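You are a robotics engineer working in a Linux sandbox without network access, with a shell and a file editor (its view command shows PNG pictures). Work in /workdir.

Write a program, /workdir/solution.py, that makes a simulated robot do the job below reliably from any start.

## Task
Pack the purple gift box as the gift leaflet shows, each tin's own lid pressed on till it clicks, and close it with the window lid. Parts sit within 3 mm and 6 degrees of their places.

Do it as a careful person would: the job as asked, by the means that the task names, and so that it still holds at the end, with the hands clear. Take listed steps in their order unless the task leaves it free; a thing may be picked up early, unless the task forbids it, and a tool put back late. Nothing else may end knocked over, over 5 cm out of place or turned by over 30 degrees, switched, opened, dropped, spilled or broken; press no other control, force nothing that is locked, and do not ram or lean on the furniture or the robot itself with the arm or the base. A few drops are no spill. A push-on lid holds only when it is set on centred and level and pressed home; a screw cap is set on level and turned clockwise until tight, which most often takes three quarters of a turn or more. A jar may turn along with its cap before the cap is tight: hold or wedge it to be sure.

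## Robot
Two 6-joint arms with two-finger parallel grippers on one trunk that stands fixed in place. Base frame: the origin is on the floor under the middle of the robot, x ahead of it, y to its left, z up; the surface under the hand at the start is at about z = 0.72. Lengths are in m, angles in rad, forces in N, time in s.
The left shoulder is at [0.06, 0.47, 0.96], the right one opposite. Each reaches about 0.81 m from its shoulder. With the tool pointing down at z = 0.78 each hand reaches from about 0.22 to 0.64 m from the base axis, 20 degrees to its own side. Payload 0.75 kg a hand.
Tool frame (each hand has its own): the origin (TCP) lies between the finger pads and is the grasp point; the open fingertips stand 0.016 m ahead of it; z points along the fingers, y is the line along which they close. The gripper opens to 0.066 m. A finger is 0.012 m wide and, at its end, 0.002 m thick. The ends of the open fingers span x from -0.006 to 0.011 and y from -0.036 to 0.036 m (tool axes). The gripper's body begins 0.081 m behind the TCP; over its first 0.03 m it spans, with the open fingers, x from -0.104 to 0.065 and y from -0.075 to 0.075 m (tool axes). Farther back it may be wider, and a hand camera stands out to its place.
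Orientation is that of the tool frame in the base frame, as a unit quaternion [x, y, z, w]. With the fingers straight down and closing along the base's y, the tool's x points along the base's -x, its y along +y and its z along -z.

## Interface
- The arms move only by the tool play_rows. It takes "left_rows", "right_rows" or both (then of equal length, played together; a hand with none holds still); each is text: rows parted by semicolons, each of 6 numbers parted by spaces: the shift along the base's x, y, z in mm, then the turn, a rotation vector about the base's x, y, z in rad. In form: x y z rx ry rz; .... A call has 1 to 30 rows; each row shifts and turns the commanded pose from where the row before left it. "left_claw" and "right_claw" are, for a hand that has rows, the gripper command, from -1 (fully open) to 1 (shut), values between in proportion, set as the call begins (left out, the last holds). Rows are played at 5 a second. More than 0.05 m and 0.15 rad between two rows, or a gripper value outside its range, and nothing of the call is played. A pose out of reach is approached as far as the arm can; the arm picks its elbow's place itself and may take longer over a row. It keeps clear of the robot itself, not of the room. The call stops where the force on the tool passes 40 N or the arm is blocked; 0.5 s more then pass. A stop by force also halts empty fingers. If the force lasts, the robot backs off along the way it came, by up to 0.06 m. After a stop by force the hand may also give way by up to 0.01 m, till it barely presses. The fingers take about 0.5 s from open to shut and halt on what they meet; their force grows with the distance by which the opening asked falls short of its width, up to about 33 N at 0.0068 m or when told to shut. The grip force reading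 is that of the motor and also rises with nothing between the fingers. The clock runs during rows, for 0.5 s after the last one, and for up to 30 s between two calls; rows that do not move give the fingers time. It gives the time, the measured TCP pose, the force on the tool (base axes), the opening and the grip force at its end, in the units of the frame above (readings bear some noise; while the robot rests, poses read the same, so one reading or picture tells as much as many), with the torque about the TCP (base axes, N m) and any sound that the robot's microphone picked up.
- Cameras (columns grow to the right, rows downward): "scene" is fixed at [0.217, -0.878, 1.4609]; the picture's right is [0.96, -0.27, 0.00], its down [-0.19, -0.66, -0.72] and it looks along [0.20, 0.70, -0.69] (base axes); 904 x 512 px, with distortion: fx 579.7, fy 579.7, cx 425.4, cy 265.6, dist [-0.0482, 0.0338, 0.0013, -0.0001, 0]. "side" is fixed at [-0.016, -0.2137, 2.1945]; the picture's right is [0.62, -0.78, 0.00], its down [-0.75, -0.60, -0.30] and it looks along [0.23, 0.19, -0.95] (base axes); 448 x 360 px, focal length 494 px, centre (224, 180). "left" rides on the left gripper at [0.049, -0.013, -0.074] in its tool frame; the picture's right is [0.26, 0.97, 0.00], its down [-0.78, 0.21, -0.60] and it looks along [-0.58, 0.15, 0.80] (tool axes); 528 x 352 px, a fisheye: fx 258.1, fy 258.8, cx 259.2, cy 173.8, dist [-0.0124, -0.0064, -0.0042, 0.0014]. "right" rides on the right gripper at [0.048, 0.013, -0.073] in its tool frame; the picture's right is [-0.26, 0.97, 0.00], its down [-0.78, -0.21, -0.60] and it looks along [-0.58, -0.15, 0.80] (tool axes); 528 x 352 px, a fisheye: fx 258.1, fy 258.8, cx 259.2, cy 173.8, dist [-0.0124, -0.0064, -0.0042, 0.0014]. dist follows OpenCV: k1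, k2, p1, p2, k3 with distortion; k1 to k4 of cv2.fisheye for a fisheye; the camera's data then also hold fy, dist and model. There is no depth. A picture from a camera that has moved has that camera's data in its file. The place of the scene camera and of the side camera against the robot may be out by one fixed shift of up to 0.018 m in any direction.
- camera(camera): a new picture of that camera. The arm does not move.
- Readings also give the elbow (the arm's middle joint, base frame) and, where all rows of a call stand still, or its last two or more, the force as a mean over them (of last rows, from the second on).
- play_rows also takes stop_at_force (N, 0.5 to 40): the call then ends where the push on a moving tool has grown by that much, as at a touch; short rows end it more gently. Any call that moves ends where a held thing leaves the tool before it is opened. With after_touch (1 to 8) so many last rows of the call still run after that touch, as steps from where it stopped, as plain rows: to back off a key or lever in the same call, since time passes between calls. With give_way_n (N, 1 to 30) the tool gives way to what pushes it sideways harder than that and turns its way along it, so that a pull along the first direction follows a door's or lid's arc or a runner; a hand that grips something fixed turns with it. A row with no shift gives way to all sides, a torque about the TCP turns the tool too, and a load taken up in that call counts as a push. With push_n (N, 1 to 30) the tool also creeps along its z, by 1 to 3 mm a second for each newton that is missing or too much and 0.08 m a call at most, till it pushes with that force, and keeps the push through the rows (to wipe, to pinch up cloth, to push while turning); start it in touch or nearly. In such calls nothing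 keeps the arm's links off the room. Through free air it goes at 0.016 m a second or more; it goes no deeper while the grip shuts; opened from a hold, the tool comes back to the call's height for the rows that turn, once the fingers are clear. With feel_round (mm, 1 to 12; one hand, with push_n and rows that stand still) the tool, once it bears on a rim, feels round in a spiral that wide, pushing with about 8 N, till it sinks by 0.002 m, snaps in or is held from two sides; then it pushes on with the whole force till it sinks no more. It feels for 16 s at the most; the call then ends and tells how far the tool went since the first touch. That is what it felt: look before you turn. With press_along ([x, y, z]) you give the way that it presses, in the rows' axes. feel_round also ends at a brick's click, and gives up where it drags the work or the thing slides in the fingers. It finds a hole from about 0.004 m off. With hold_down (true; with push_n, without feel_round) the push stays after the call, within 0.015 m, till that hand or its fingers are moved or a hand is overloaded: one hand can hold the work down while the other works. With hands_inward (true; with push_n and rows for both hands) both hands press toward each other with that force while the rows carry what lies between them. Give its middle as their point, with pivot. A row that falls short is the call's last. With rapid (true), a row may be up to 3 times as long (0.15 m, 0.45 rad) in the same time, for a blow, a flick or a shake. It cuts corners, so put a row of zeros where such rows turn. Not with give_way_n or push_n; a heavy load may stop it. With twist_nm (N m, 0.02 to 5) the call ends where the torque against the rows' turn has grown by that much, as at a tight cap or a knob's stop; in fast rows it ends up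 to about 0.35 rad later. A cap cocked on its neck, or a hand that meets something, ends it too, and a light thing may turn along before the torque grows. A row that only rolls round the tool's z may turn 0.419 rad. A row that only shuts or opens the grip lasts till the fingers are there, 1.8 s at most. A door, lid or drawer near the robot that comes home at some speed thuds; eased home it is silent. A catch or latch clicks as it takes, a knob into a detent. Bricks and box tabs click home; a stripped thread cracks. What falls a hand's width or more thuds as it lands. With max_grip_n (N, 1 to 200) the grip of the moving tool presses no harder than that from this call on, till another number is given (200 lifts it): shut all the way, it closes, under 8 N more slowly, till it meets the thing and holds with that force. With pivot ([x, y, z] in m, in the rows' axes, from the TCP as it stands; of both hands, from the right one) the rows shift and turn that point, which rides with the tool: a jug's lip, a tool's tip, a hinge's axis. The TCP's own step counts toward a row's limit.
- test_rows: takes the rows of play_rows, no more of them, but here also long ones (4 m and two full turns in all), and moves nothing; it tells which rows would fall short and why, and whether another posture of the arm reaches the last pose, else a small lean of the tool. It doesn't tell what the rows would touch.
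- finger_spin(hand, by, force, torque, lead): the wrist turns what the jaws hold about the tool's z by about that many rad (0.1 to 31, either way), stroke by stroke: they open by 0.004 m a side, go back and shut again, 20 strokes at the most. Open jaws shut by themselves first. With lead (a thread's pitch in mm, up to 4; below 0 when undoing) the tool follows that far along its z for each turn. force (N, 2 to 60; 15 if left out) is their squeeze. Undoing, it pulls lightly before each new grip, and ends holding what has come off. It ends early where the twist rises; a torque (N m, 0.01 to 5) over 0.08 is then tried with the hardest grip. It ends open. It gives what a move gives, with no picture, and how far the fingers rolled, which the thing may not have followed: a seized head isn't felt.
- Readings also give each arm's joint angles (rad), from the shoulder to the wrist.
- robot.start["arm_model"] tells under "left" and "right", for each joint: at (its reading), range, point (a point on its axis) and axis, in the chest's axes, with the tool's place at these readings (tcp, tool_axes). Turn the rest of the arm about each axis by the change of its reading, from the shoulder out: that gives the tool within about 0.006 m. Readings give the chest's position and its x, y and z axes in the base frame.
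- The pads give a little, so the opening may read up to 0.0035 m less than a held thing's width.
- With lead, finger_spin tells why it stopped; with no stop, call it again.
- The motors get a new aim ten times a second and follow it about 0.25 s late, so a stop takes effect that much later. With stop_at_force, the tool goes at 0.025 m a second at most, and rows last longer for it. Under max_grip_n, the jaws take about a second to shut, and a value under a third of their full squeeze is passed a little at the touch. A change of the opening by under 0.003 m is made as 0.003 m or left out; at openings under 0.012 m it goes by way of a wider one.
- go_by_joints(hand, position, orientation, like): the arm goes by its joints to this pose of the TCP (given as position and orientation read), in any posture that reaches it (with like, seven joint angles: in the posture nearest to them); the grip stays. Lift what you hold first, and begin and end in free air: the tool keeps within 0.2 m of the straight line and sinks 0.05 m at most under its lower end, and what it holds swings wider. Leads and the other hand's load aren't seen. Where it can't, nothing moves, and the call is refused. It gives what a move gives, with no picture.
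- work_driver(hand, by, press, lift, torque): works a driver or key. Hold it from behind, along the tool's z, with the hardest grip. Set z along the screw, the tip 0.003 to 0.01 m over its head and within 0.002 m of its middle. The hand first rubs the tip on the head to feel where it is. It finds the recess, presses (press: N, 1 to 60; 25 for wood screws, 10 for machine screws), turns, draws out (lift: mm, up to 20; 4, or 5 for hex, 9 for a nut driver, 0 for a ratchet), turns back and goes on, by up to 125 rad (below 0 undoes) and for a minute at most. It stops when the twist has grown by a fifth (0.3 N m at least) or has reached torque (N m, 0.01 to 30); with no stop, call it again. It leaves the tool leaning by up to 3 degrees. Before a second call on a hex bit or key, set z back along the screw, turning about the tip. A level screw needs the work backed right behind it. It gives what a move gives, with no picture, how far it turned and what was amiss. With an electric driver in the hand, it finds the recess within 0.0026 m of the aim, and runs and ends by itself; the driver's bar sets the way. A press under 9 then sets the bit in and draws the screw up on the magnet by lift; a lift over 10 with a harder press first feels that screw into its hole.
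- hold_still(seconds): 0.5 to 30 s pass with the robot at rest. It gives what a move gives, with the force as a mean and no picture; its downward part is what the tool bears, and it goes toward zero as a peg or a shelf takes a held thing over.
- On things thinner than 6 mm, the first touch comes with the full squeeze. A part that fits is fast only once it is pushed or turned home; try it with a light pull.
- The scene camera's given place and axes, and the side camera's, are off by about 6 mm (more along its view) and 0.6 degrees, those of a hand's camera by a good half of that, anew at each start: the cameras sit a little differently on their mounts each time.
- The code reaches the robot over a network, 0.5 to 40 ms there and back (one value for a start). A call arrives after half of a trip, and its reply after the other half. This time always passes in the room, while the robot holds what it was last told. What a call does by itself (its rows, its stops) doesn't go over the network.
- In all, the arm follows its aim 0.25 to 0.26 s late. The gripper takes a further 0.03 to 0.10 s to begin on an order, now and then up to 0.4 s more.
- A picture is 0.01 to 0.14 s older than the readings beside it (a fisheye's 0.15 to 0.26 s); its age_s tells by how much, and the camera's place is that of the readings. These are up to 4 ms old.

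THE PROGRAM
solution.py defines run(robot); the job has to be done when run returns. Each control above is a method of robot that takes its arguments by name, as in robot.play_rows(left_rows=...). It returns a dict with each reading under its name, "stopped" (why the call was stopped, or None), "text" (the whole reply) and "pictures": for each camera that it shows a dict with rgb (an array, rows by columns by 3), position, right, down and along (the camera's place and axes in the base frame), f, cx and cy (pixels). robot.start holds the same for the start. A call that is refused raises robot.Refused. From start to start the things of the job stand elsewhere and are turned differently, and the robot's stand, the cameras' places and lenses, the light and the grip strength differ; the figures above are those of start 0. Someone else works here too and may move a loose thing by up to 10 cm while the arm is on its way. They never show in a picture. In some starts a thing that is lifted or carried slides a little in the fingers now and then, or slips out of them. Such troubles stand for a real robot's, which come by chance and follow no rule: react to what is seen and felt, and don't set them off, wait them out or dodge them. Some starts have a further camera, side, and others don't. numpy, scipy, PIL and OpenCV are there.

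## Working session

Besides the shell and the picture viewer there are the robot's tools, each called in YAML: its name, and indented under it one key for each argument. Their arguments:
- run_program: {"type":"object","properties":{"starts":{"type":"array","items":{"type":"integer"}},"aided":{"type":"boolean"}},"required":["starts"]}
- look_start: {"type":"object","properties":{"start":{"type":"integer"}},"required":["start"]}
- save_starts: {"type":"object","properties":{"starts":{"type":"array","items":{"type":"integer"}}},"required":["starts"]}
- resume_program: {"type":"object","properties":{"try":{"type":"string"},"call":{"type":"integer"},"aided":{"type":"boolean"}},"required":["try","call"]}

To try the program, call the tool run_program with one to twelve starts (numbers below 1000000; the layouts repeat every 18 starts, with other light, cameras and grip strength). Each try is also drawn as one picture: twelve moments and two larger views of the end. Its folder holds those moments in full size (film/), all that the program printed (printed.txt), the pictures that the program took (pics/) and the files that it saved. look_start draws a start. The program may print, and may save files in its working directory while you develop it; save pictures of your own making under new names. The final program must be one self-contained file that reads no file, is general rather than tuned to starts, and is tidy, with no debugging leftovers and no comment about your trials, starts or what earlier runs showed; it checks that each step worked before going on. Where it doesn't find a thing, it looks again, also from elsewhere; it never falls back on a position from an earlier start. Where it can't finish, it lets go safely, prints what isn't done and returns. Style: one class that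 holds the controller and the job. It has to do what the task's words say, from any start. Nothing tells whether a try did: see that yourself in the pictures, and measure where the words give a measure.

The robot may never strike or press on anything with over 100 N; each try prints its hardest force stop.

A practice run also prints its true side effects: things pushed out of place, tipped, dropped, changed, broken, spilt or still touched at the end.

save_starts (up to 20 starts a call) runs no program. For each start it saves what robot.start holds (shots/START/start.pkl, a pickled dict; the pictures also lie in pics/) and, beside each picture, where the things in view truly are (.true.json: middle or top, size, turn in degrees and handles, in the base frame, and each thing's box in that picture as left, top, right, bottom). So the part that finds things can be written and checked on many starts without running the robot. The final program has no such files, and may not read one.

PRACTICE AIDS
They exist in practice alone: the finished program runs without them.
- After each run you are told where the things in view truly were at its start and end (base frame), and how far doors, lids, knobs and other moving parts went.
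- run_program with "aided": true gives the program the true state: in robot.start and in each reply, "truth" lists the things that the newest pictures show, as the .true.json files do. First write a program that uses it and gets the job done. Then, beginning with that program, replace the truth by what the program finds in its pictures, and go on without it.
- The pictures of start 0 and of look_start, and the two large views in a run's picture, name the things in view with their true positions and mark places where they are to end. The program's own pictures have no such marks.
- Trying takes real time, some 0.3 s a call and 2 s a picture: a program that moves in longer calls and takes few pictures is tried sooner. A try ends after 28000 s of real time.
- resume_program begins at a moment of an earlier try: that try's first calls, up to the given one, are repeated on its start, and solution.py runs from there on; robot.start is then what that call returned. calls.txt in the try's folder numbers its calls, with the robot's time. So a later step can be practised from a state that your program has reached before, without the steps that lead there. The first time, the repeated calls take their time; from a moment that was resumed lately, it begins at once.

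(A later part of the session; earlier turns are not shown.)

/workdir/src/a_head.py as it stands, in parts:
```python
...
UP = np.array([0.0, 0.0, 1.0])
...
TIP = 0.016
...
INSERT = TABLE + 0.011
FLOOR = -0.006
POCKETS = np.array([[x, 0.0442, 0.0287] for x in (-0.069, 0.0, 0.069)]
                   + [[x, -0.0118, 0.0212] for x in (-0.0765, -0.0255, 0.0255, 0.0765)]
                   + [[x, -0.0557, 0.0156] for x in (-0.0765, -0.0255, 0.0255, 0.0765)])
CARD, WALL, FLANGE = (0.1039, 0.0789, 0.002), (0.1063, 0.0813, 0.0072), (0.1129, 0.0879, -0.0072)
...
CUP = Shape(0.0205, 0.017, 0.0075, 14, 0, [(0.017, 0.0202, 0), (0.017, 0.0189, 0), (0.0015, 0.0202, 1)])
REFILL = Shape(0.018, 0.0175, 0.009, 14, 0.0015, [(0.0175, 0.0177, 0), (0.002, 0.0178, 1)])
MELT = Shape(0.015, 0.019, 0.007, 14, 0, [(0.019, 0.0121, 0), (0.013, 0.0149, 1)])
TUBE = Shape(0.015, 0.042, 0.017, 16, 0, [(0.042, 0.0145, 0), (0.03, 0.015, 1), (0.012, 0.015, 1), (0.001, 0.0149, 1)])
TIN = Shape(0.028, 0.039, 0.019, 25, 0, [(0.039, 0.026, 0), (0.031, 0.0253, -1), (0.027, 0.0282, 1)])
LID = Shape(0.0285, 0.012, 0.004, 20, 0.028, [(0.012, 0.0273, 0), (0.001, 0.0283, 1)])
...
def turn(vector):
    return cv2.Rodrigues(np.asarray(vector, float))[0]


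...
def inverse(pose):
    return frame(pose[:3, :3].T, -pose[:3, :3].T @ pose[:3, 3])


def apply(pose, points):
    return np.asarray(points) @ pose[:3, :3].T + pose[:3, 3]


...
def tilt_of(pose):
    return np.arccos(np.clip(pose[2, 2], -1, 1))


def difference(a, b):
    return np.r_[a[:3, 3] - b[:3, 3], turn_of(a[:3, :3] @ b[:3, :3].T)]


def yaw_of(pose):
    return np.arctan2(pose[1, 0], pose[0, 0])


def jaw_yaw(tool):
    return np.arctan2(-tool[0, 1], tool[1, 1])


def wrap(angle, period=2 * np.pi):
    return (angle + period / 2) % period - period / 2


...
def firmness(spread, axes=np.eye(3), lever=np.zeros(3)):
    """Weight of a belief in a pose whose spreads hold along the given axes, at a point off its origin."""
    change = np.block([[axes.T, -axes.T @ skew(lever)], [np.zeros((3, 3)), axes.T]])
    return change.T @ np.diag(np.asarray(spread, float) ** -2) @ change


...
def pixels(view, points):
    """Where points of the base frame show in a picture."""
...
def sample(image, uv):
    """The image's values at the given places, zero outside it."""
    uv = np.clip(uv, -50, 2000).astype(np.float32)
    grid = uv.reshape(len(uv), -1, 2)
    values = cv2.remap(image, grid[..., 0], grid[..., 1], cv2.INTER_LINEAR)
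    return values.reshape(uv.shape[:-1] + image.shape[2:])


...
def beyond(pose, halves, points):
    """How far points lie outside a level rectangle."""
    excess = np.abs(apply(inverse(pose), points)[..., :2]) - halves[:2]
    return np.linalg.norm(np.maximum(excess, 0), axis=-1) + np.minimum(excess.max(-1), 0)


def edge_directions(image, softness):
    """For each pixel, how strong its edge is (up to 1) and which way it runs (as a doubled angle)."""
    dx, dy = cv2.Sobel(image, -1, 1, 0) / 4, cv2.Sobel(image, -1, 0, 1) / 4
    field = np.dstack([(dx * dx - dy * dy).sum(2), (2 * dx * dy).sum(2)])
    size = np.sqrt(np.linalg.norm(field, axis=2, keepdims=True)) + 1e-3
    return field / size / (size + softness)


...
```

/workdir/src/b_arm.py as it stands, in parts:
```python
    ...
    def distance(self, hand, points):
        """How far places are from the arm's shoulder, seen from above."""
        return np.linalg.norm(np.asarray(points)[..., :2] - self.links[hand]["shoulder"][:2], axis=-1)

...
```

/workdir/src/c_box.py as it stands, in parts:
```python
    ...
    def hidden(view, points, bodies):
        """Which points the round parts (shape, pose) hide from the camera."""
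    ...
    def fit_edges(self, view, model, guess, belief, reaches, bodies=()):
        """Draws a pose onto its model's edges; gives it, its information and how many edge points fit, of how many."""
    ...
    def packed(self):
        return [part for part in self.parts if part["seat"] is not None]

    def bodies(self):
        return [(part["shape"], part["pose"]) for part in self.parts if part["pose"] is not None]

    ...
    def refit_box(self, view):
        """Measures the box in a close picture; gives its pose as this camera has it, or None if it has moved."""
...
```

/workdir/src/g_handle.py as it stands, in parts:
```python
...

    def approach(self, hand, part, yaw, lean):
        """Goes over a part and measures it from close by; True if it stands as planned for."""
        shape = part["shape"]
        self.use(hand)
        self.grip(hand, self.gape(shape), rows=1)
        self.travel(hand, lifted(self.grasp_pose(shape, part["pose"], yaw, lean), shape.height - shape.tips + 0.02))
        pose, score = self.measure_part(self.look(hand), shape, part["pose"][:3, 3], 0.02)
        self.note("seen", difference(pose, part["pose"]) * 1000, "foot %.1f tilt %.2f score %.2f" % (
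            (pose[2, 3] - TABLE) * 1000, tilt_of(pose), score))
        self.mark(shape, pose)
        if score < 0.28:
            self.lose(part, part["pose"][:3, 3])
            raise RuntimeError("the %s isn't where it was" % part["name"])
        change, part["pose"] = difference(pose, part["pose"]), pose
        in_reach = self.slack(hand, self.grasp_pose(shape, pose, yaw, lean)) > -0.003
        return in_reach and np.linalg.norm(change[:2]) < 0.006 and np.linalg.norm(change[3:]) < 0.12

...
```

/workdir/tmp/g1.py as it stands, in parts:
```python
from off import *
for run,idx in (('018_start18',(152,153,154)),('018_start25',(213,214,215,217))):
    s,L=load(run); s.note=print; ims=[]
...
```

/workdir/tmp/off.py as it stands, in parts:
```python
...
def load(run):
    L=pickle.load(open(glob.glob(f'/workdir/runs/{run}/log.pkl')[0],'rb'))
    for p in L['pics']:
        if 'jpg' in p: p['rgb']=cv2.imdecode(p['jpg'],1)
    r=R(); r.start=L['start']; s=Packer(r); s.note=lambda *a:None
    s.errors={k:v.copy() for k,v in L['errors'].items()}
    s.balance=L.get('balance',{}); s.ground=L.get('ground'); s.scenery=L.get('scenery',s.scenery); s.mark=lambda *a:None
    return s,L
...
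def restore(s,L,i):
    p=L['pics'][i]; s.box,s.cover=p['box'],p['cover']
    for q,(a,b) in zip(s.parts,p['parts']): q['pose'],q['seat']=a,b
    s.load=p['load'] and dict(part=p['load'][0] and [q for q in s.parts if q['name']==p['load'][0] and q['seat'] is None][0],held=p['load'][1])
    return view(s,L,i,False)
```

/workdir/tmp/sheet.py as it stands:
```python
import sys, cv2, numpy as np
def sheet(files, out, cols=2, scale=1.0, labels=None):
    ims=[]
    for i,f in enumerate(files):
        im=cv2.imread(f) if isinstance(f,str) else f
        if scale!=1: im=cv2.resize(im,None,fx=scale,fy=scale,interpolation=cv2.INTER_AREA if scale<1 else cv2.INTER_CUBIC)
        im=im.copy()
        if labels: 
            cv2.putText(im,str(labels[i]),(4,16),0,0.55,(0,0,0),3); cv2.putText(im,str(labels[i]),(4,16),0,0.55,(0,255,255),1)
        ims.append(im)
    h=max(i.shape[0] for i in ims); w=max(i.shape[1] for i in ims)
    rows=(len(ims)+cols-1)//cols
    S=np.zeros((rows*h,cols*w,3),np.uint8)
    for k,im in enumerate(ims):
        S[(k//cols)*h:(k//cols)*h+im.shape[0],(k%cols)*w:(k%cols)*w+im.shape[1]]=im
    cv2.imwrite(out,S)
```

View /workdir/tmp/a.png

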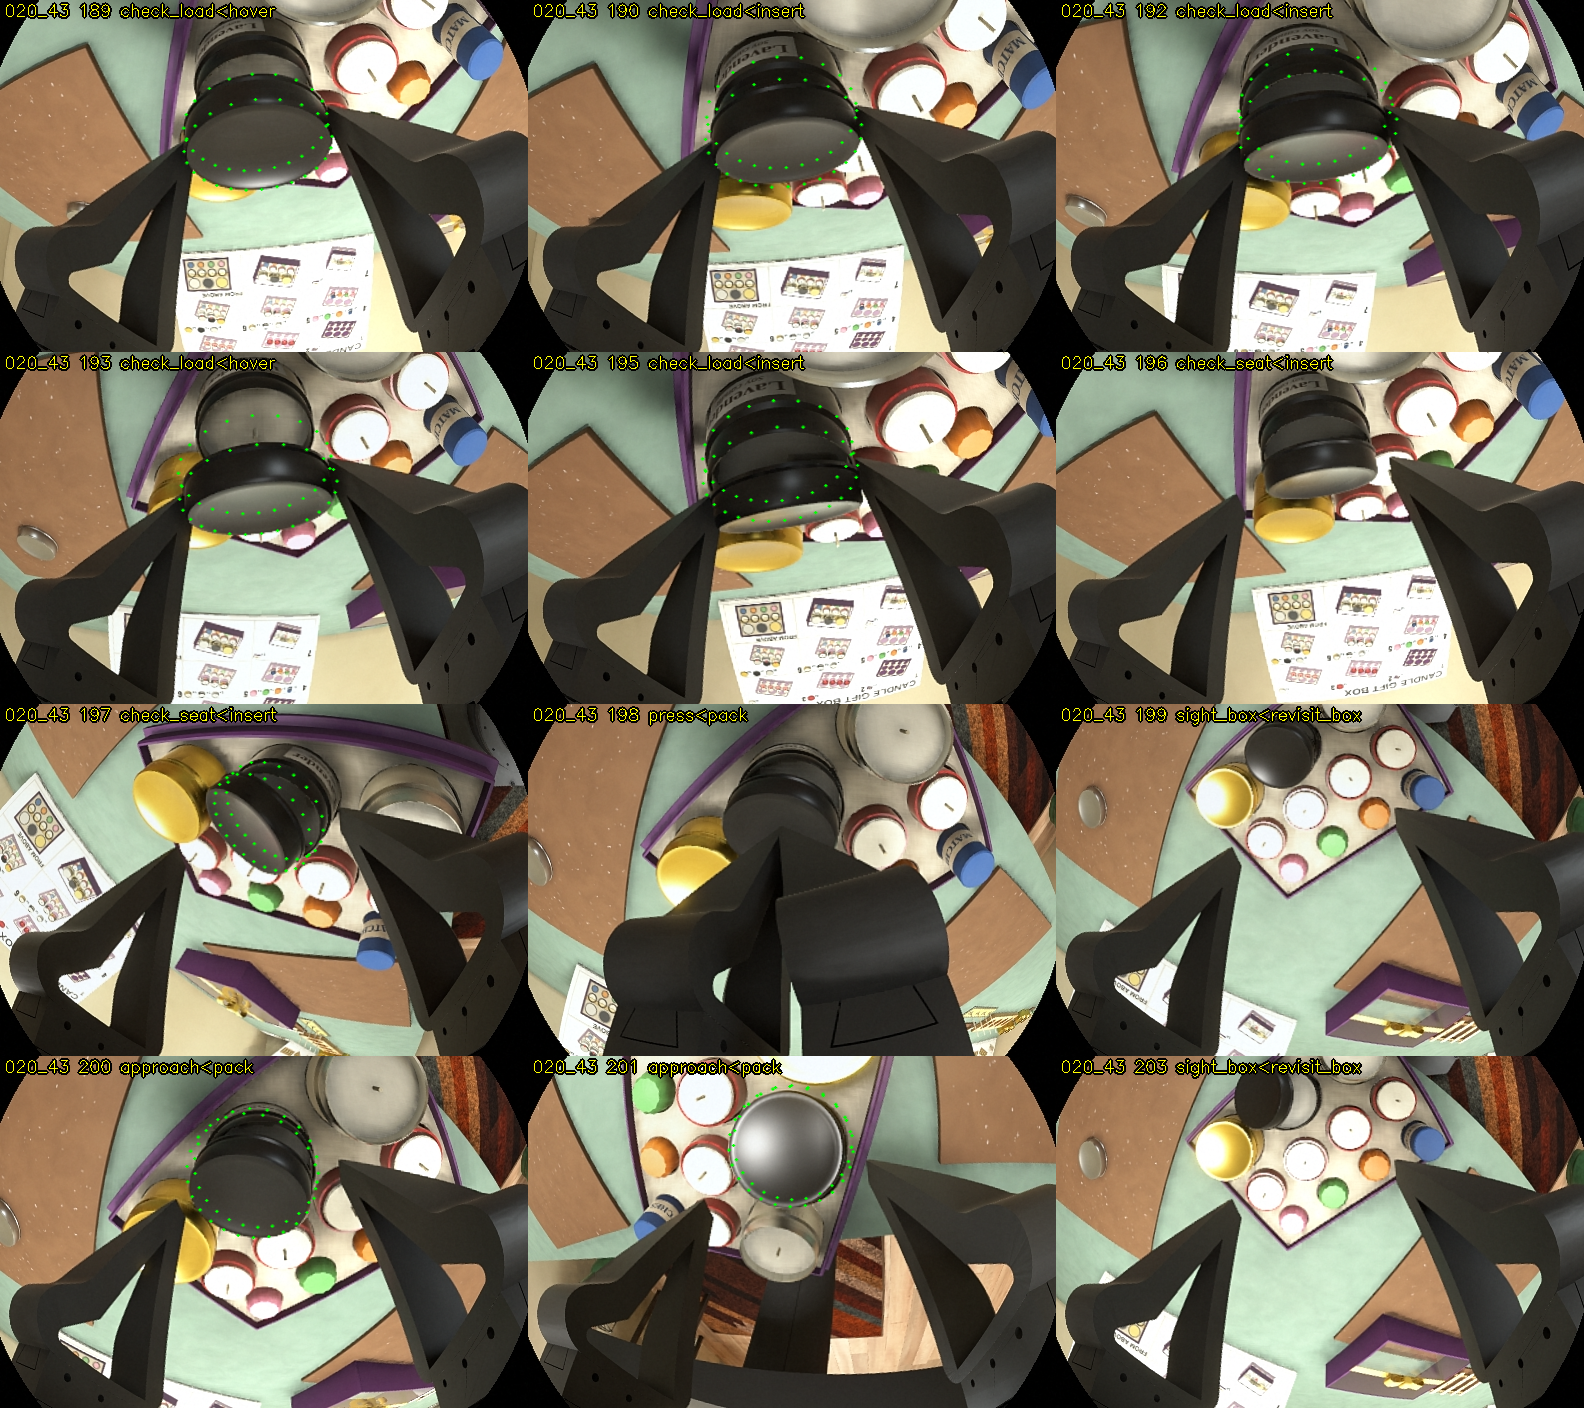

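```bash
cd /workdir; python3 tmp/sumry.py 019 020 | grep -v "out of reach\|not to be seen" | sed -E 's/ 0\.7[0-9]+, 0 / /; s/\(np.*\)\) //; s/ s0\.[0-9]+//g' | cut -c1-130 | awk '{ if ($0 ~ / w |MISHAP|h\(|==|0\.[3-9][0-9] \|/) print; else n++ } END {print n, "clean"}'
```

```text
== 019_start19
53 red cup 0.00 0.71 :: L0.00 |1.9 w d4.6 
68 red cup 0.00 0.70 :: L-0.30 t0.26 |1.7 w d4.8 
107 green melt 0.00 0.54 :: R0.00 |0.7 w d5.8 
116 orange melt 0.00 0.55 :: R0.42 t0.33 |1.7 w w h(0.6,-0.8,46,0.49) d2.7 
122 blue tube 0.00 0.58 :: R0.00 |1.2 h(-1.8,3.3,-13,0.51) d9.5 
129 gold tin 0.00 0.79 :: R0.42 |1.4 d5.5 
136 black tin 0.00 0.77 :: R0.15 |1.1 w d5.5 
147 R0.30 h(-2.8,1.4,5,0.53) |1.2 w h(-2.6,-1.6,-270,0.72) d-3.0  MISHAP the gold lid can't be brought to its place in this grasp
155 gold lid 0.00 0.62 :: R0.30 |0.5 d10.1 
162 black lid 0.00 0.60 :: R0.00 |1.0 w d9.3 
179 w  down [ 0.2 -1.7  3.1 -4.5  6.2  2.9]
== 019_start22
44 red cup 0.00 0.76 :: L0.30 t0.24 |0.8 w d5.2 
54 red cup 0.00 0.79 :: L0.15 |1.9 w w d2.0 |0.5 w d1.6 |0.8 w d1.6 
60 red cup 0.00 0.74 :: L0.00 |0.3 h(0.3,-2.2,-4,0.70) d2.5 
66 red cup 0.00 0.73 :: L0.00 |2.3 h(-0.9,-1.2,-72,0.59) d4.1 
72 refill 0.00 0.81 :: L0.30 |1.6 d9.1 
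78 refill 0.00 0.89 :: L0.15 |3.4 h(-1.6,2.2,-18,0.47) d9.9 
84 refill 0.00 0.87 :: L0.00 |2.9 w d8.1 
98 pink melt 0.00 0.56 :: R0.30 h(-2.7,1.0,3,0.43) |1.5 d5.1 
104 green melt 0.00 0.61 :: R0.15 |1.4 w d4.0 
== 020_start29
41 red cup 0.00 0.76 :: L0.15 |1.7 w d5.6 
45 L0.42 t0.22 |1.0 w w h(-1.6,0.6,-176,0.59) d0.8  MISHAP the red cup can't be brought to its place in this grasp
53 red cup 0.00 0.75 :: L0.42 |2.2 h(-1.4,0.5,-68,0.57) d4.2 
== 020_start34
44 red cup 0.00 0.76 :: R0.42 |0.6 w w d0.7 |1.1 w w d0.7 h(0.3,0.3,-90,0.57) |1.5 w w d1.9 
54 red cup 0.00 0.75 :: L0.15 L0.15 R0.42 |1.0 w w d2.6 
67 red cup 0.00 0.76 :: L0.15 t0.25 R0.42 |1.6 w w h(-1.1,-0.0,-90,0.63) d0.9 |1.2 w w h(1.2,-1.1,67,0.70) d1.4 |0.7 w w h(-1.1,0.
75 L0.42 L0.42 L0.42 |0.4 d1.5 |1.9 w h(-2.4,1.1,-179,0.58) d-1.0  MISHAP the red cup can't be brought to its place in this grasp
87 red cup 0.00 0.76 :: L0.42 |1.8 w w w d0.4 |1.0 w d0.2 |3.2 w w h(-1.8,0.5,-152,0.62) d-2.3 
92 L0.15 L0.15 R0.42  MISHAP the refill isn't where it was
107 refill 0.00 0.85 :: L0.68 t0.01 L0.68 t0.01 R0.42 |2.7 d7.7 
117 refill 0.00 0.77 :: L0.15 L0.15 R0.42 |1.1 d7.3 
135 refill 0.00 0.82 :: L0.30 L0.30 L0.30 h(-3.8,7.2,5,0.60) h(1.3,-3.4,-18,0.60) |3.9 w d3.2 
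147 pink melt 0.00 0.59 :: R0.30 |2.2 w d1.2 |1.5 w d0.9 |1.9 w d0.6 
153 green melt 0.00 0.60 :: R0.30 |0.6 w w d4.3 
159 orange melt 0.00 0.59 :: R0.42 |2.8 w d3.0 
179 black tin 0.00 0.69 :: R0.00 |1.2 w d6.1 
186 silver tin 0.00 0.54 :: R0.30 |1.8 d5.6 
192 gold lid 0.00 0.66 :: R0.00 |2.5 w d10.6 
199 black lid 0.00 0.60 :: R0.30 |0.6 h(0.8,-0.7,93,0.53) d5.3 
206 silver lid 0.00 0.72 :: R0.00 |2.0 w d9.6 
218 w  down [ 0.6  1.3  0.1 -5.   0.7 13.9]
== 020_start40
50 red cup 0.00 0.75 :: L0.15 |2.7 w d5.7 
68 refill 0.00 0.83 :: L0.30 |0.9 d9.1 
86 refill 0.00 0.82 :: L0.00 |3.6 w h(-1.4,-0.1,-79,0.58) d8.0 
95 pink melt 0.00 0.55 :: R0.00 L0.42 |0.5 d6.5 
101 green melt 0.00 0.60 :: R0.42 |1.0 w d3.1 
137 silver tin 0.00 0.53 :: R0.00 t0.26 |4.4 w d6.6 
145 R0.68  MISHAP the black lid isn't where it was
== 020_start43
40 R0.15 t0.27 |1.3 w w h(-1.1,-0.1,-98,0.66) d0.9  MISHAP the red cup can't be brought to its place in this grasp
48 red cup 0.00 0.73 :: R0.15 |0.2 w d3.8 
57 red cup 0.00 0.75 :: L0.15 R0.42 h(-3.5,1.0,-17,0.69) |0.8 w w h(-2.8,3.8,-90,0.54) d4.2 
71 red cup 0.00 0.77 :: L0.15 R0.42 R0.30 |1.4 w d-1.8 |0.9 w d-1.9 |0.9 w w d-2.6 
77 red cup 0.00 0.73 :: L0.30 |0.7 w d5.9 
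90 refill 0.11 0.34 0.728, 19 :: L0.15 R0.42 |1.5 w w d1.6 |1.6 w d1.2 |0.4 w d1.4 
90  MISHAP the refill doesn't sit in its place
108 refill 0.00 0.74 :: L0.15 R0.42 |0.4 w d2.9 
118 refill 0.00 0.81 :: L0.15 R0.30 R0.30 |0.6 d4.6 
124 refill 0.00 0.88 :: L0.30 |0.2 d10.3 
136 pink melt 0.00 0.56 :: R0.30 |0.5 w d0.7 |1.5 w w d0.5 |1.3 w d1.0 
142 green melt 0.00 0.59 :: R0.15 |3.3 w w d3.1 
158 blue tube 0.00 0.67 :: R0.00 |3.0 w d6.4 
165 gold tin 0.00 0.66 :: R0.00 |1.1 w d6.1 
179 silver tin 0.00 0.52 :: R0.30 |1.4 d6.1 
185 gold lid 0.00 0.66 :: R0.00 |1.2 w d11.3 
197 black lid 0.04 0.32 :: R0.42 |1.2 h(4.9,-2.2,-67,0.44) d4.1 |0.2 w d4.5 h(-1.1,-1.5,154,0.32) |0.2 w h(5.0,4.2,7,0.38) d11.5 
198  MISHAP the black lid didn't click
202 R0.00 t0.18 R0.00 t0.20 R0.00 t0.15  MISHAP the fingers missed the black lid
50 clean
```

```bash
cd /workdir/tmp; cat > g5.py <<'E'
from off import *
np.set_printoptions(precision=1)
KEY={'red':'cup','refill':'refill','blue':'match'}
def rows(run):
    s,L=load(run)
    for i,p in enumerate(L['pics']):
        if p['tag']!='check_load<insert' or 'lid' in p['load'][0]: continue
        name=p['load'][0]; key=KEY.get(name.split()[0],name.split()[0])
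        P=p['marks'][-1][1]; T=[t for t in p['truth'] if key in t['name']]
        if not T: continue
        t=min(T,key=lambda t:np.linalg.norm(np.array(t['centre'][:2])-P[:2,3]))
        part=[q for q,(a,b) in zip(s.parts,p['parts']) if q['name']==name and b is None][0]
        rimz=.731+(0.011 if name=='refill' else 0)
        tool=p['tool']; w=p['opening']/2
        tips=apply(tool,[[x,y*(w+.002),TIP] for x in (-.006,.011) for y in (-1,1)])
        loc=apply(inverse(p['box']),tips)
        lean=np.arcsin(-tool[2,0])
        est=(rimz-P[2,3])*1000
        yield run[-2:],i,name[:8],part['pocket'],lean,est,(rimz-t['foot_top_z'][0])*1000,t['tilt'],tilt_of(P),(tips[:,2].min()-rimz)*1000,-beyond(np.eye(4),CARD,loc).max()*1000
if __name__=='__main__':
  for run in sys.argv[1:]:
    for r in rows(run):
        if r[5]<3.2 or r[6]<2.5: print('%s %3d %-8s p%-2d lean %5.2f est %4.1f true %4.1f tilt %2d/%.2f tipz %4.1f wall %4.1f'%r)
E
python3 g5.py 019_start19 019_start22 020_start29 020_start34 020_start40 020_start43
```

```text
19 114 orange m p9  lean  0.42 est  3.0 true  3.0 tilt  2/0.05 tipz  1.1 wall 13.4
22  48 red cup  p4  lean  0.15 est  2.0 true  4.0 tilt  1/0.01 tipz  0.5 wall 47.8
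22  50 red cup  p4  lean  0.15 est  1.6 true  3.0 tilt  0/0.00 tipz  0.7 wall 45.9
22  52 red cup  p4  lean  0.15 est  1.6 true  4.0 tilt  1/0.01 tipz  0.6 wall 44.8
22  58 red cup  p5  lean  0.02 est  2.5 true  5.0 tilt  2/0.01 tipz  0.9 wall 43.9
34  38 red cup  p3  lean  0.44 est  0.7 true  4.0 tilt  3/0.02 tipz  1.5 wall  3.3
34  40 red cup  p3  lean  0.41 est  0.7 true  6.0 tilt  7/0.01 tipz  1.5 wall  6.0
34  42 red cup  p3  lean  0.31 est  1.9 true  3.0 tilt  1/0.01 tipz  1.2 wall  4.7
34  52 red cup  p4  lean  0.40 est  2.6 true  5.0 tilt  1/0.03 tipz  1.2 wall 42.9
34  61 red cup  p5  lean  0.41 est  2.2 true  6.0 tilt  6/0.09 tipz  1.9 wall 45.3
34  63 red cup  p5  lean  0.34 est  2.0 true  5.0 tilt  3/0.06 tipz  1.8 wall 46.6
34  65 red cup  p5  lean  0.38 est  2.1 true  5.0 tilt  4/0.08 tipz  1.8 wall 46.1
34  73 red cup  p6  lean  0.42 est  1.5 true  5.0 tilt  1/0.01 tipz  3.6 wall  9.9
34  75 red cup  p6  lean  0.40 est  1.9 true  7.0 tilt  7/0.17 tipz  3.4 wall  8.8
34  81 red cup  p6  lean  0.42 est  0.5 true  4.0 tilt  2/0.03 tipz  3.0 wall 13.6
34  83 red cup  p6  lean  0.41 est  0.2 true  3.0 tilt  0/0.01 tipz  3.7 wall 13.3
34  85 red cup  p6  lean  0.39 est  0.0 true  6.0 tilt  8/0.14 tipz  3.8 wall 12.7
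34 141 pink mel p7  lean  0.30 est  1.2 true  1.0 tilt  0/0.00 tipz  1.9 wall  8.7
34 143 pink mel p7  lean  0.30 est  0.9 true  0.0 tilt  0/0.00 tipz  1.9 wall  6.4
34 145 pink mel p7  lean  0.30 est  0.6 true  0.0 tilt  0/0.00 tipz  2.1 wall  6.5
34 157 orange m p9  lean  0.44 est  3.0 true  3.0 tilt  1/0.03 tipz  1.2 wall  8.9
40  99 green me p8  lean  0.42 est  3.1 true  2.0 tilt  1/0.02 tipz  1.1 wall  8.2
43  40 red cup  p3  lean  0.14 est  2.4 true  5.0 tilt  5/0.10 tipz  2.2 wall  7.2
43  65 red cup  p5  lean  0.30 est -1.8 true -1.0 tilt  1/0.02 tipz  2.2 wall 45.3
43  67 red cup  p5  lean  0.30 est -1.9 true -1.0 tilt  1/0.01 tipz  2.3 wall 48.7
43  69 red cup  p5  lean  0.29 est -2.5 true -1.0 tilt  2/0.03 tipz  2.2 wall 49.2
43  84 refill   p3  lean  0.40 est  1.6 true  2.0 tilt  1/0.01 tipz  1.3 wall 11.3
43  86 refill   p3  lean  0.42 est  1.4 true  2.0 tilt  1/0.04 tipz  0.9 wall 12.3
43  88 refill   p3  lean  0.38 est  1.4 true  2.0 tilt  1/0.01 tipz  1.1 wall 10.7
43 106 refill   p4  lean  0.40 est  2.9 true  3.0 tilt  1/0.02 tipz  0.7 wall 45.9
43 130 pink mel p7  lean  0.30 est  0.7 true  0.0 tilt  0/0.01 tipz  2.5 wall  9.3
43 132 pink mel p7  lean  0.31 est  0.5 true  0.0 tilt  1/0.02 tipz  2.5 wall  7.7
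43 134 pink mel p7  lean  0.32 est  1.0 true  0.0 tilt  0/0.01 tipz  2.2 wall  7.3
43 140 green me p8  lean  0.16 est  3.1 true  2.0 tilt  1/0.01 tipz  2.3 wall 11.5
43 150 orange m p9  lean  0.18 est  3.6 true  2.0 tilt  2/0.02 tipz  2.3 wall  9.2
```

```bash
cd /workdir/tmp; cat > g6.py <<'E'
from off import *
import re
np.set_printoptions(precision=1)
for run in sys.argv[1:]:
    s,L=load(run); out={}
    for i,p in enumerate(L['pics']):
        if not p['tag'].startswith(('check_seat','sight_box<rev','inspect')) or p['box'] is None or p['load']: continue
        v=restore(s,L,i); s.note=lambda *a:None
        pose,info,fit,seen=s.fit_edges(v,s.box_edges,s.box,firmness([.005,.005,.005,.02,.02,.02]),(7,5,3,2,2),s.bodies())
        if fit<100: continue
        d=s.distance(p['camera'],p['tool'][:3,3])
        out.setdefault((p['camera'],'close' if p['tag'].startswith('check') else 'far'),[]).append([d*1000,(p['pose'][2,3]-INSERT)*1000,*(difference(pose,s.box)[[2,3,4]]*1000),np.sqrt(np.linalg.inv(info+np.eye(6))[2,2])*600])
    for k,a in sorted(out.items()):
        a=np.array(a); print(run,k,len(a),'mean',a.mean(0),'sd',a.std(0)[[0,2]],'slope %.1f/100mm'%(np.polyfit(a[:,0],a[:,2],1)[0]*100) if len(a)>3 else '')
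E
python3 g6.py 019_start19 019_start22 020_start34 020_start40 020_start43
```

```text
019_start19 ('left', 'close') 17 mean [524.9 126.5   0.3   1.   -1.3   0.1] sd [46.1  0.3] slope -0.1/100mm
019_start19 ('left', 'far') 2 mean [543.2 242.2   0.1  -7.4   8.2   0.1] sd [2.1 0.1] 
019_start19 ('right', 'close') 5 mean [507.9 125.8   0.6   2.9   0.1   0.1] sd [43.5  0.6] slope -1.4/100mm
019_start19 ('right', 'far') 4 mean [541.2 207.2   0.5  -2.4  -6.9   0.2] sd [19.7  0.3] slope 0.6/100mm
019_start22 ('left', 'close') 16 mean [576.2 122.4   0.8   2.1  -1.3   0.1] sd [26.9  0.2] slope -0.1/100mm
019_start22 ('left', 'far') 3 mean [583.7 225.3   0.1  -5.    3.9   0.2] sd [22.3  0.9] 
019_start22 ('right', 'close') 2 mean [592.8 126.8  -0.   -0.1   3.7   0.1] sd [9.5 0.2] 
019_start22 ('right', 'far') 6 mean [530.  246.2   0.2  -0.4  -0.4   0.2] sd [1.1 0.3] slope 18.5/100mm
020_start34 ('left', 'close') 4 mean [628.2 109.4   1.    1.3  -0.5   0.1] sd [3.4 1. ] slope 11.2/100mm
020_start34 ('left', 'far') 1 mean [633.3 218.    2.  -21.7  31.9   0.3] sd [0. 0.] 
020_start34 ('right', 'close') 26 mean [543.6 128.1   1.1   3.2  -4.4   0.1] sd [47.5  0.5] slope -0.7/100mm
020_start34 ('right', 'far') 5 mean [536.4 227.    0.8   4.4  -0.7   0.2] sd [12.8  1. ] slope 3.0/100mm
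020_start40 ('left', 'close') 20 mean [568.1 129.7   0.3   1.4  -2.3   0.1] sd [26.7  0.3] slope -0.1/100mm
020_start40 ('left', 'far') 2 mean [584.2 230.6  -4.2 -10.2   1.3   0.2] sd [26.   4.6] 
020_start40 ('right', 'close') 6 mean [560.9 139.7   0.8   4.8  -5.9   0.2] sd [36.8  0.7] slope -1.7/100mm
020_start40 ('right', 'far') 6 mean [551.7 230.2   0.4   4.7 -11.3   0.2] sd [1.  0.3] slope -12.5/100mm
020_start43 ('left', 'close') 4 mean [625.  113.7  -0.2   8.3   0.7   0.1] sd [2.4 0.6] slope -12.5/100mm
020_start43 ('right', 'close') 20 mean [556.2 118.1   0.7   1.2  -6.6   0.1] sd [36.8  0.5] slope -0.7/100mm
020_start43 ('right', 'far') 11 mean [534.  239.    0.3   4.6 -12.5   0.2] sd [9.9 0.5] slope -4.6/100mm
```

```bash
cd /workdir/tmp; cat > g7.py <<'E'
from off import *
np.set_printoptions(precision=1)
KEY={'red':'cup','refill':'refill','blue':'match'}
R=[]
for run in sys.argv[1:]:
    s,L=load(run); P=L['pics']; last=None
    for i,p in enumerate(P):
        if p['tag']!='check_load<hover' or 'lid' in p['load'][0] or P[i+1]['tag']!='check_load<insert' or P[i-1]['tag']=='check_load<insert': continue
        name=p['load'][0]; key=KEY.get(name.split()[0],name.split()[0])
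        v=restore(s,L,i); part=s.load['part']; est=p['marks'][-1][1]; s.load['held']=inverse(p['tool'])@est
        box=s.refit_box(v)
        T=[t for t in p['truth'] if key in t['name']]; B=[t for t in p['truth'] if 'purple' in t['name']]
        if not T or not B or box is None: continue
        mid=apply(est,part['shape'].height/2*UP)
        t=min(T,key=lambda t:np.linalg.norm(np.array(t['centre'][:2])-mid[:2]))
        dyaw=wrap(np.radians(B[0].get('turn',B[0].get('turned',B[0].get('yaw',0))))-yaw_of(box),np.pi/2) if 0 else 0
        e=(np.array(t['centre'])-mid)-(np.array(B[0]['centre'])*[1,1,0]+[0,0,.731]-box[:3,3])
        e[2]=t['foot_top_z'][0]-est[2,3]-(.731-box[2,3])
        y=jaw_yaw(p['tool']); e=turn([0,0,-y])@e*1000
        R.append((run[-2:],p['camera'][0],name.split()[-1],np.arcsin(-p['tool'][2,0]),*e,t['tilt']))
A=np.array([r[3:] for r in R]); print(len(A))
for lo,hi in ((-1,-.07),(-.07,.07),(.07,.22),(.22,.36),(.36,1)):
    m=(A[:,0]>lo)&(A[:,0]<=hi); print(lo,hi,m.sum(),'mean',A[m,1:].mean(0),'sd',A[m,1:].std(0))
for k in sorted({r[2] for r in R}):
    m=np.array([r[2]==k for r in R]); print(k,m.sum(),'mean',A[m,1:].mean(0),'sd',A[m,1:].std(0))
for k in sorted({r[:2] for r in R}):
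    m=np.array([r[:2]==k for r in R]); print(k,m.sum(),'lean %.2f'%A[m,0].mean(),'mean',A[m,1:].mean(0),'sd',A[m,1:].std(0))
E
python3 g7.py 019_start19 019_start22 020_start34 020_start40 020_start43 020_start29
```

```text
76
-1 -0.07 3 mean [-0.5 -1.1 -0.8  0.7] sd [1.1 0.1 1.1 0.5]
-0.07 0.07 25 mean [-0.2  0.  -0.1  0.7] sd [0.7 0.5 1.  0.6]
0.07 0.22 15 mean [-0.2  0.8 -0.8  0.7] sd [1.2 0.9 1.3 0.7]
0.22 0.36 15 mean [-0.2  0.1 -0.1  0.3] sd [1.5 0.9 1.1 0.5]
0.36 1 18 mean [-0.2  0.5 -0.4  1.1] sd [1.7 1.  1.1 1.1]
cup 25 mean [ 0.9  0.2 -1.4  0.6] sd [0.8 0.9 0.7 0.6]
melt 14 mean [-1.7  0.7  0.2  0.9] sd [0.8 0.9 1.1 0.5]
refill 21 mean [-0.4  0.3  0.3  0.8] sd [1.  0.9 0.7 1.1]
tin 12 mean [-0.5 -0.  -0.   0.8] sd [0.9 0.6 1.1 0.6]
tube 4 mean [-0.3  0.3 -0.2  1. ] sd [0.9 0.8 1.1 1. ]
('19', 'l') 9 lean -0.05 mean [-0.1 -0.3 -0.4  0.7] sd [0.9 0.8 1.  0.5]
('19', 'r') 6 lean 0.17 mean [-1.1  0.2 -0.4  0.8] sd [1.  0.8 0.8 0.7]
('22', 'l') 8 lean 0.11 mean [ 0.2  0.  -0.4  0.4] sd [0.9 0.3 1.1 0.5]
('22', 'r') 2 lean 0.23 mean [-1.6  0.8  1.   0.5] sd [0.3 0.6 0.2 0.5]
('29', 'l') 3 lean 0.33 mean [ 1.   0.5 -1.7  0.7] sd [0.4 0.5 0.4 0.5]
('34', 'l') 3 lean 0.38 mean [ 0.6 -1.  -0.3  0.7] sd [0.5 0.4 0.6 0.5]
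('34', 'r') 13 lean 0.27 mean [-0.2  0.4 -0.2  0.8] sd [1.4 0.7 1.1 0.7]
('40', 'l') 10 lean 0.13 mean [-0.4  0.1 -0.8  0.5] sd [0.9 0.4 0.8 0.5]
('40', 'r') 5 lean 0.14 mean [-0.8  0.3 -0.2  1.4] sd [0.9 0.4 1.2 0.5]
('43', 'l') 2 lean 0.28 mean [ 1.4 -0.9 -0.1  0.5] sd [1.3 0.5 0.7 0.5]
('43', 'r') 15 lean 0.23 mean [-0.3  1.  -0.   0.9] sd [1.5 1.1 1.5 1.3]
```

```bash
cd /workdir/tmp; cat zoom.py; python3 zoom.py 020_43 188 189 190 191
```

```text
from off import *
ims=[]; labels=[]
for a in sys.argv[1:]:
    if '_' in a: L=pickle.load(open(glob.glob(f'/workdir/runs/{a.replace("_","_start")}/log.pkl')[0],'rb')); run=a; continue
    p=L['pics'][int(a)]; p['rgb']=cv2.imdecode(p['jpg'],1); im=bgr(p)
    if p['rgb'].mean()<70: im=np.clip(im*(80/p['rgb'].mean()),0,255).astype(np.uint8)
    K=2.5; im=cv2.resize(im,None,fx=K,fy=K,interpolation=cv2.INTER_CUBIC); c=np.array([260,120])*K
    for sh,P in p.get('marks',[])[:1]:
        for h,r,_ in sh: draw(im,p,apply(P,ring(20)*r+h*UP),k=K,dots=True)
        c=pixels(p,apply(P,0.008*UP))*K
    im=cv2.getRectSubPix(im,(380,380),tuple(map(float,c)))
    ims.append(im); labels.append('%s %s %s'%(run,a,p['tag']))
sheet(ims,'/workdir/tmp/a.png',min(4,len(ims)),labels=labels)
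```

View /workdir/tmp/a.png

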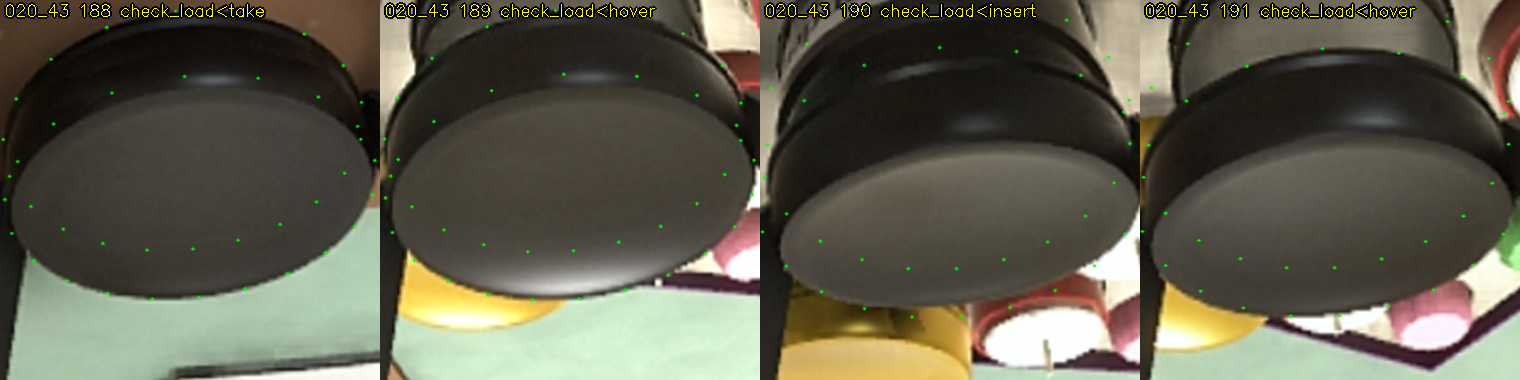

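```bash
cd /workdir/tmp; nproc; cat > h1.py <<'E'
from off import *
from multiprocessing import Pool
SH=dict(cup=CUP,refill=REFILL,melt=MELT,tube=TUBE,tin=TIN,lid=LID)
def one(run):
    s,L=load(run); acc={}
    for i,p in enumerate(L['pics']):
        if not p['tag'].startswith(('check_seat','inspect','approach','take<','sight_box<rev','press')) or p['box'] is None or p['load']: continue
        v=restore(s,L,i)
        if not s.packed(): continue
        pose,info,fit,seen=s.fit_edges(v,s.box_edges,s.box,firmness([.005,.005,.003,.01,.01,.02]),(7,5,3,2,2),s.bodies())
        if fit<90 or fit<.6*seen: continue
        v['pose']=inverse(pose)@v['pose']; eye=v['pose'][:3,3]
        E=np.dstack([edge_directions(v['smooth'],14),np.ones(v['free'].shape,np.float32)])*v['free'][...,None]
        for part in {q['pocket']:q for q in s.packed()}.values():
            sh=part['shape']; k=[a for a,b in SH.items() if b is sh][0]
            if sh is LID and (p['tag'].startswith(('check_seat','press')) or run=='020_start43'): continue
            c=np.r_[POCKETS[part['pocket'],:2],FLOOR+sh.rise]
            if np.linalg.norm(eye-c)>.2: continue
            az=np.arctan2(*(eye-c)[1::-1]); el=np.arctan2(np.linalg.norm((eye-c)[:2]),eye[2]-c[2]-sh.height)
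            H,Rr=np.meshgrid(np.arange(-.002,sh.height+.004,.00025),sh.radius+np.arange(-.007,.003,.00025),indexing='ij')
            others=[(q['shape'],q['seat']) for q in s.packed() if q['pocket']!=part['pocket']]
            for phi in np.arange(24)*np.pi/12:
                d=np.array([np.cos(az+phi),np.sin(az+phi),0]); P=c+Rr[...,None]*d+H[...,None]*UP
                uv=pixels(v,P); al=pixels(v,P+1e-4*np.cross(UP,d))-uv; a=2*np.arctan2(al[...,0],-al[...,1])
                f=sample(E,uv); ok=~s.hidden(v,P[:,20],others)
                val=np.dstack([f[...,0]*np.cos(a)+f[...,1]*np.sin(a),f[...,2]])*ok[:,None,None]
                sec=0 if np.cos(phi)>.6 else 2 if np.cos(phi)<-.6 else 1
                key=(k,sec,int(el>.6)); acc[key]=acc.get(key,0)+val
    return acc
if __name__=='__main__':
    tot={}
    for acc in Pool(4).map(one,['019_start19','019_start22','020_start34','020_start40','020_start43','018_start18','018_start25']):
        for k,a in acc.items(): tot[k]=tot.get(k,0)+a
    pickle.dump(tot,open('h1.pkl','wb'))
E
time python3 h1.py; cat > h2.py <<'E'
from h1 import *
tot=pickle.load(open('h1.pkl','rb')); rows=[]
names=sys.argv[1:]
for k in names:
    sh=SH[k]; tiles=[]
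    for sec in (0,1,2):
        for e in (0,1):
            a=tot.get((k,sec,e)); m=a[...,0]/np.maximum(a[...,1],5)
            top=int((0.024+.006)/.00025)
            im=cv2.applyColorMap(np.uint8(np.clip(m/.85,0,1)*255),cv2.COLORMAP_INFERNO); K=6 if len(m)<110 else 3
            im=cv2.resize(im,None,fx=K,fy=K,interpolation=cv2.INTER_CUBIC)
            for h,r,_ in sh.edges: cv2.circle(im,(int(((r-sh.radius+.007)/.00025+.5)*K),int(((h+.002)/.00025+.5)*K)),3,(0,255,0),-1)
            im=np.ascontiguousarray(im[::-1]); cv2.putText(im,'%s %s %s n%d'%(k,'near side far'.split()[sec],'steep oblique'.split()[e],a[...,1].max()),(2,12),0,.4,(255,255,255))
            tiles.append(np.pad(im,((0,4),(0,244-im.shape[1]),(0,0))))
    rows.append(np.hstack(tiles))
cv2.imwrite('a.png',np.vstack(rows))
E
python3 h2.py cup melt lid
```

```text
2
real	0m18.082s
user	0m31.809s
sys	0m2.320s
```

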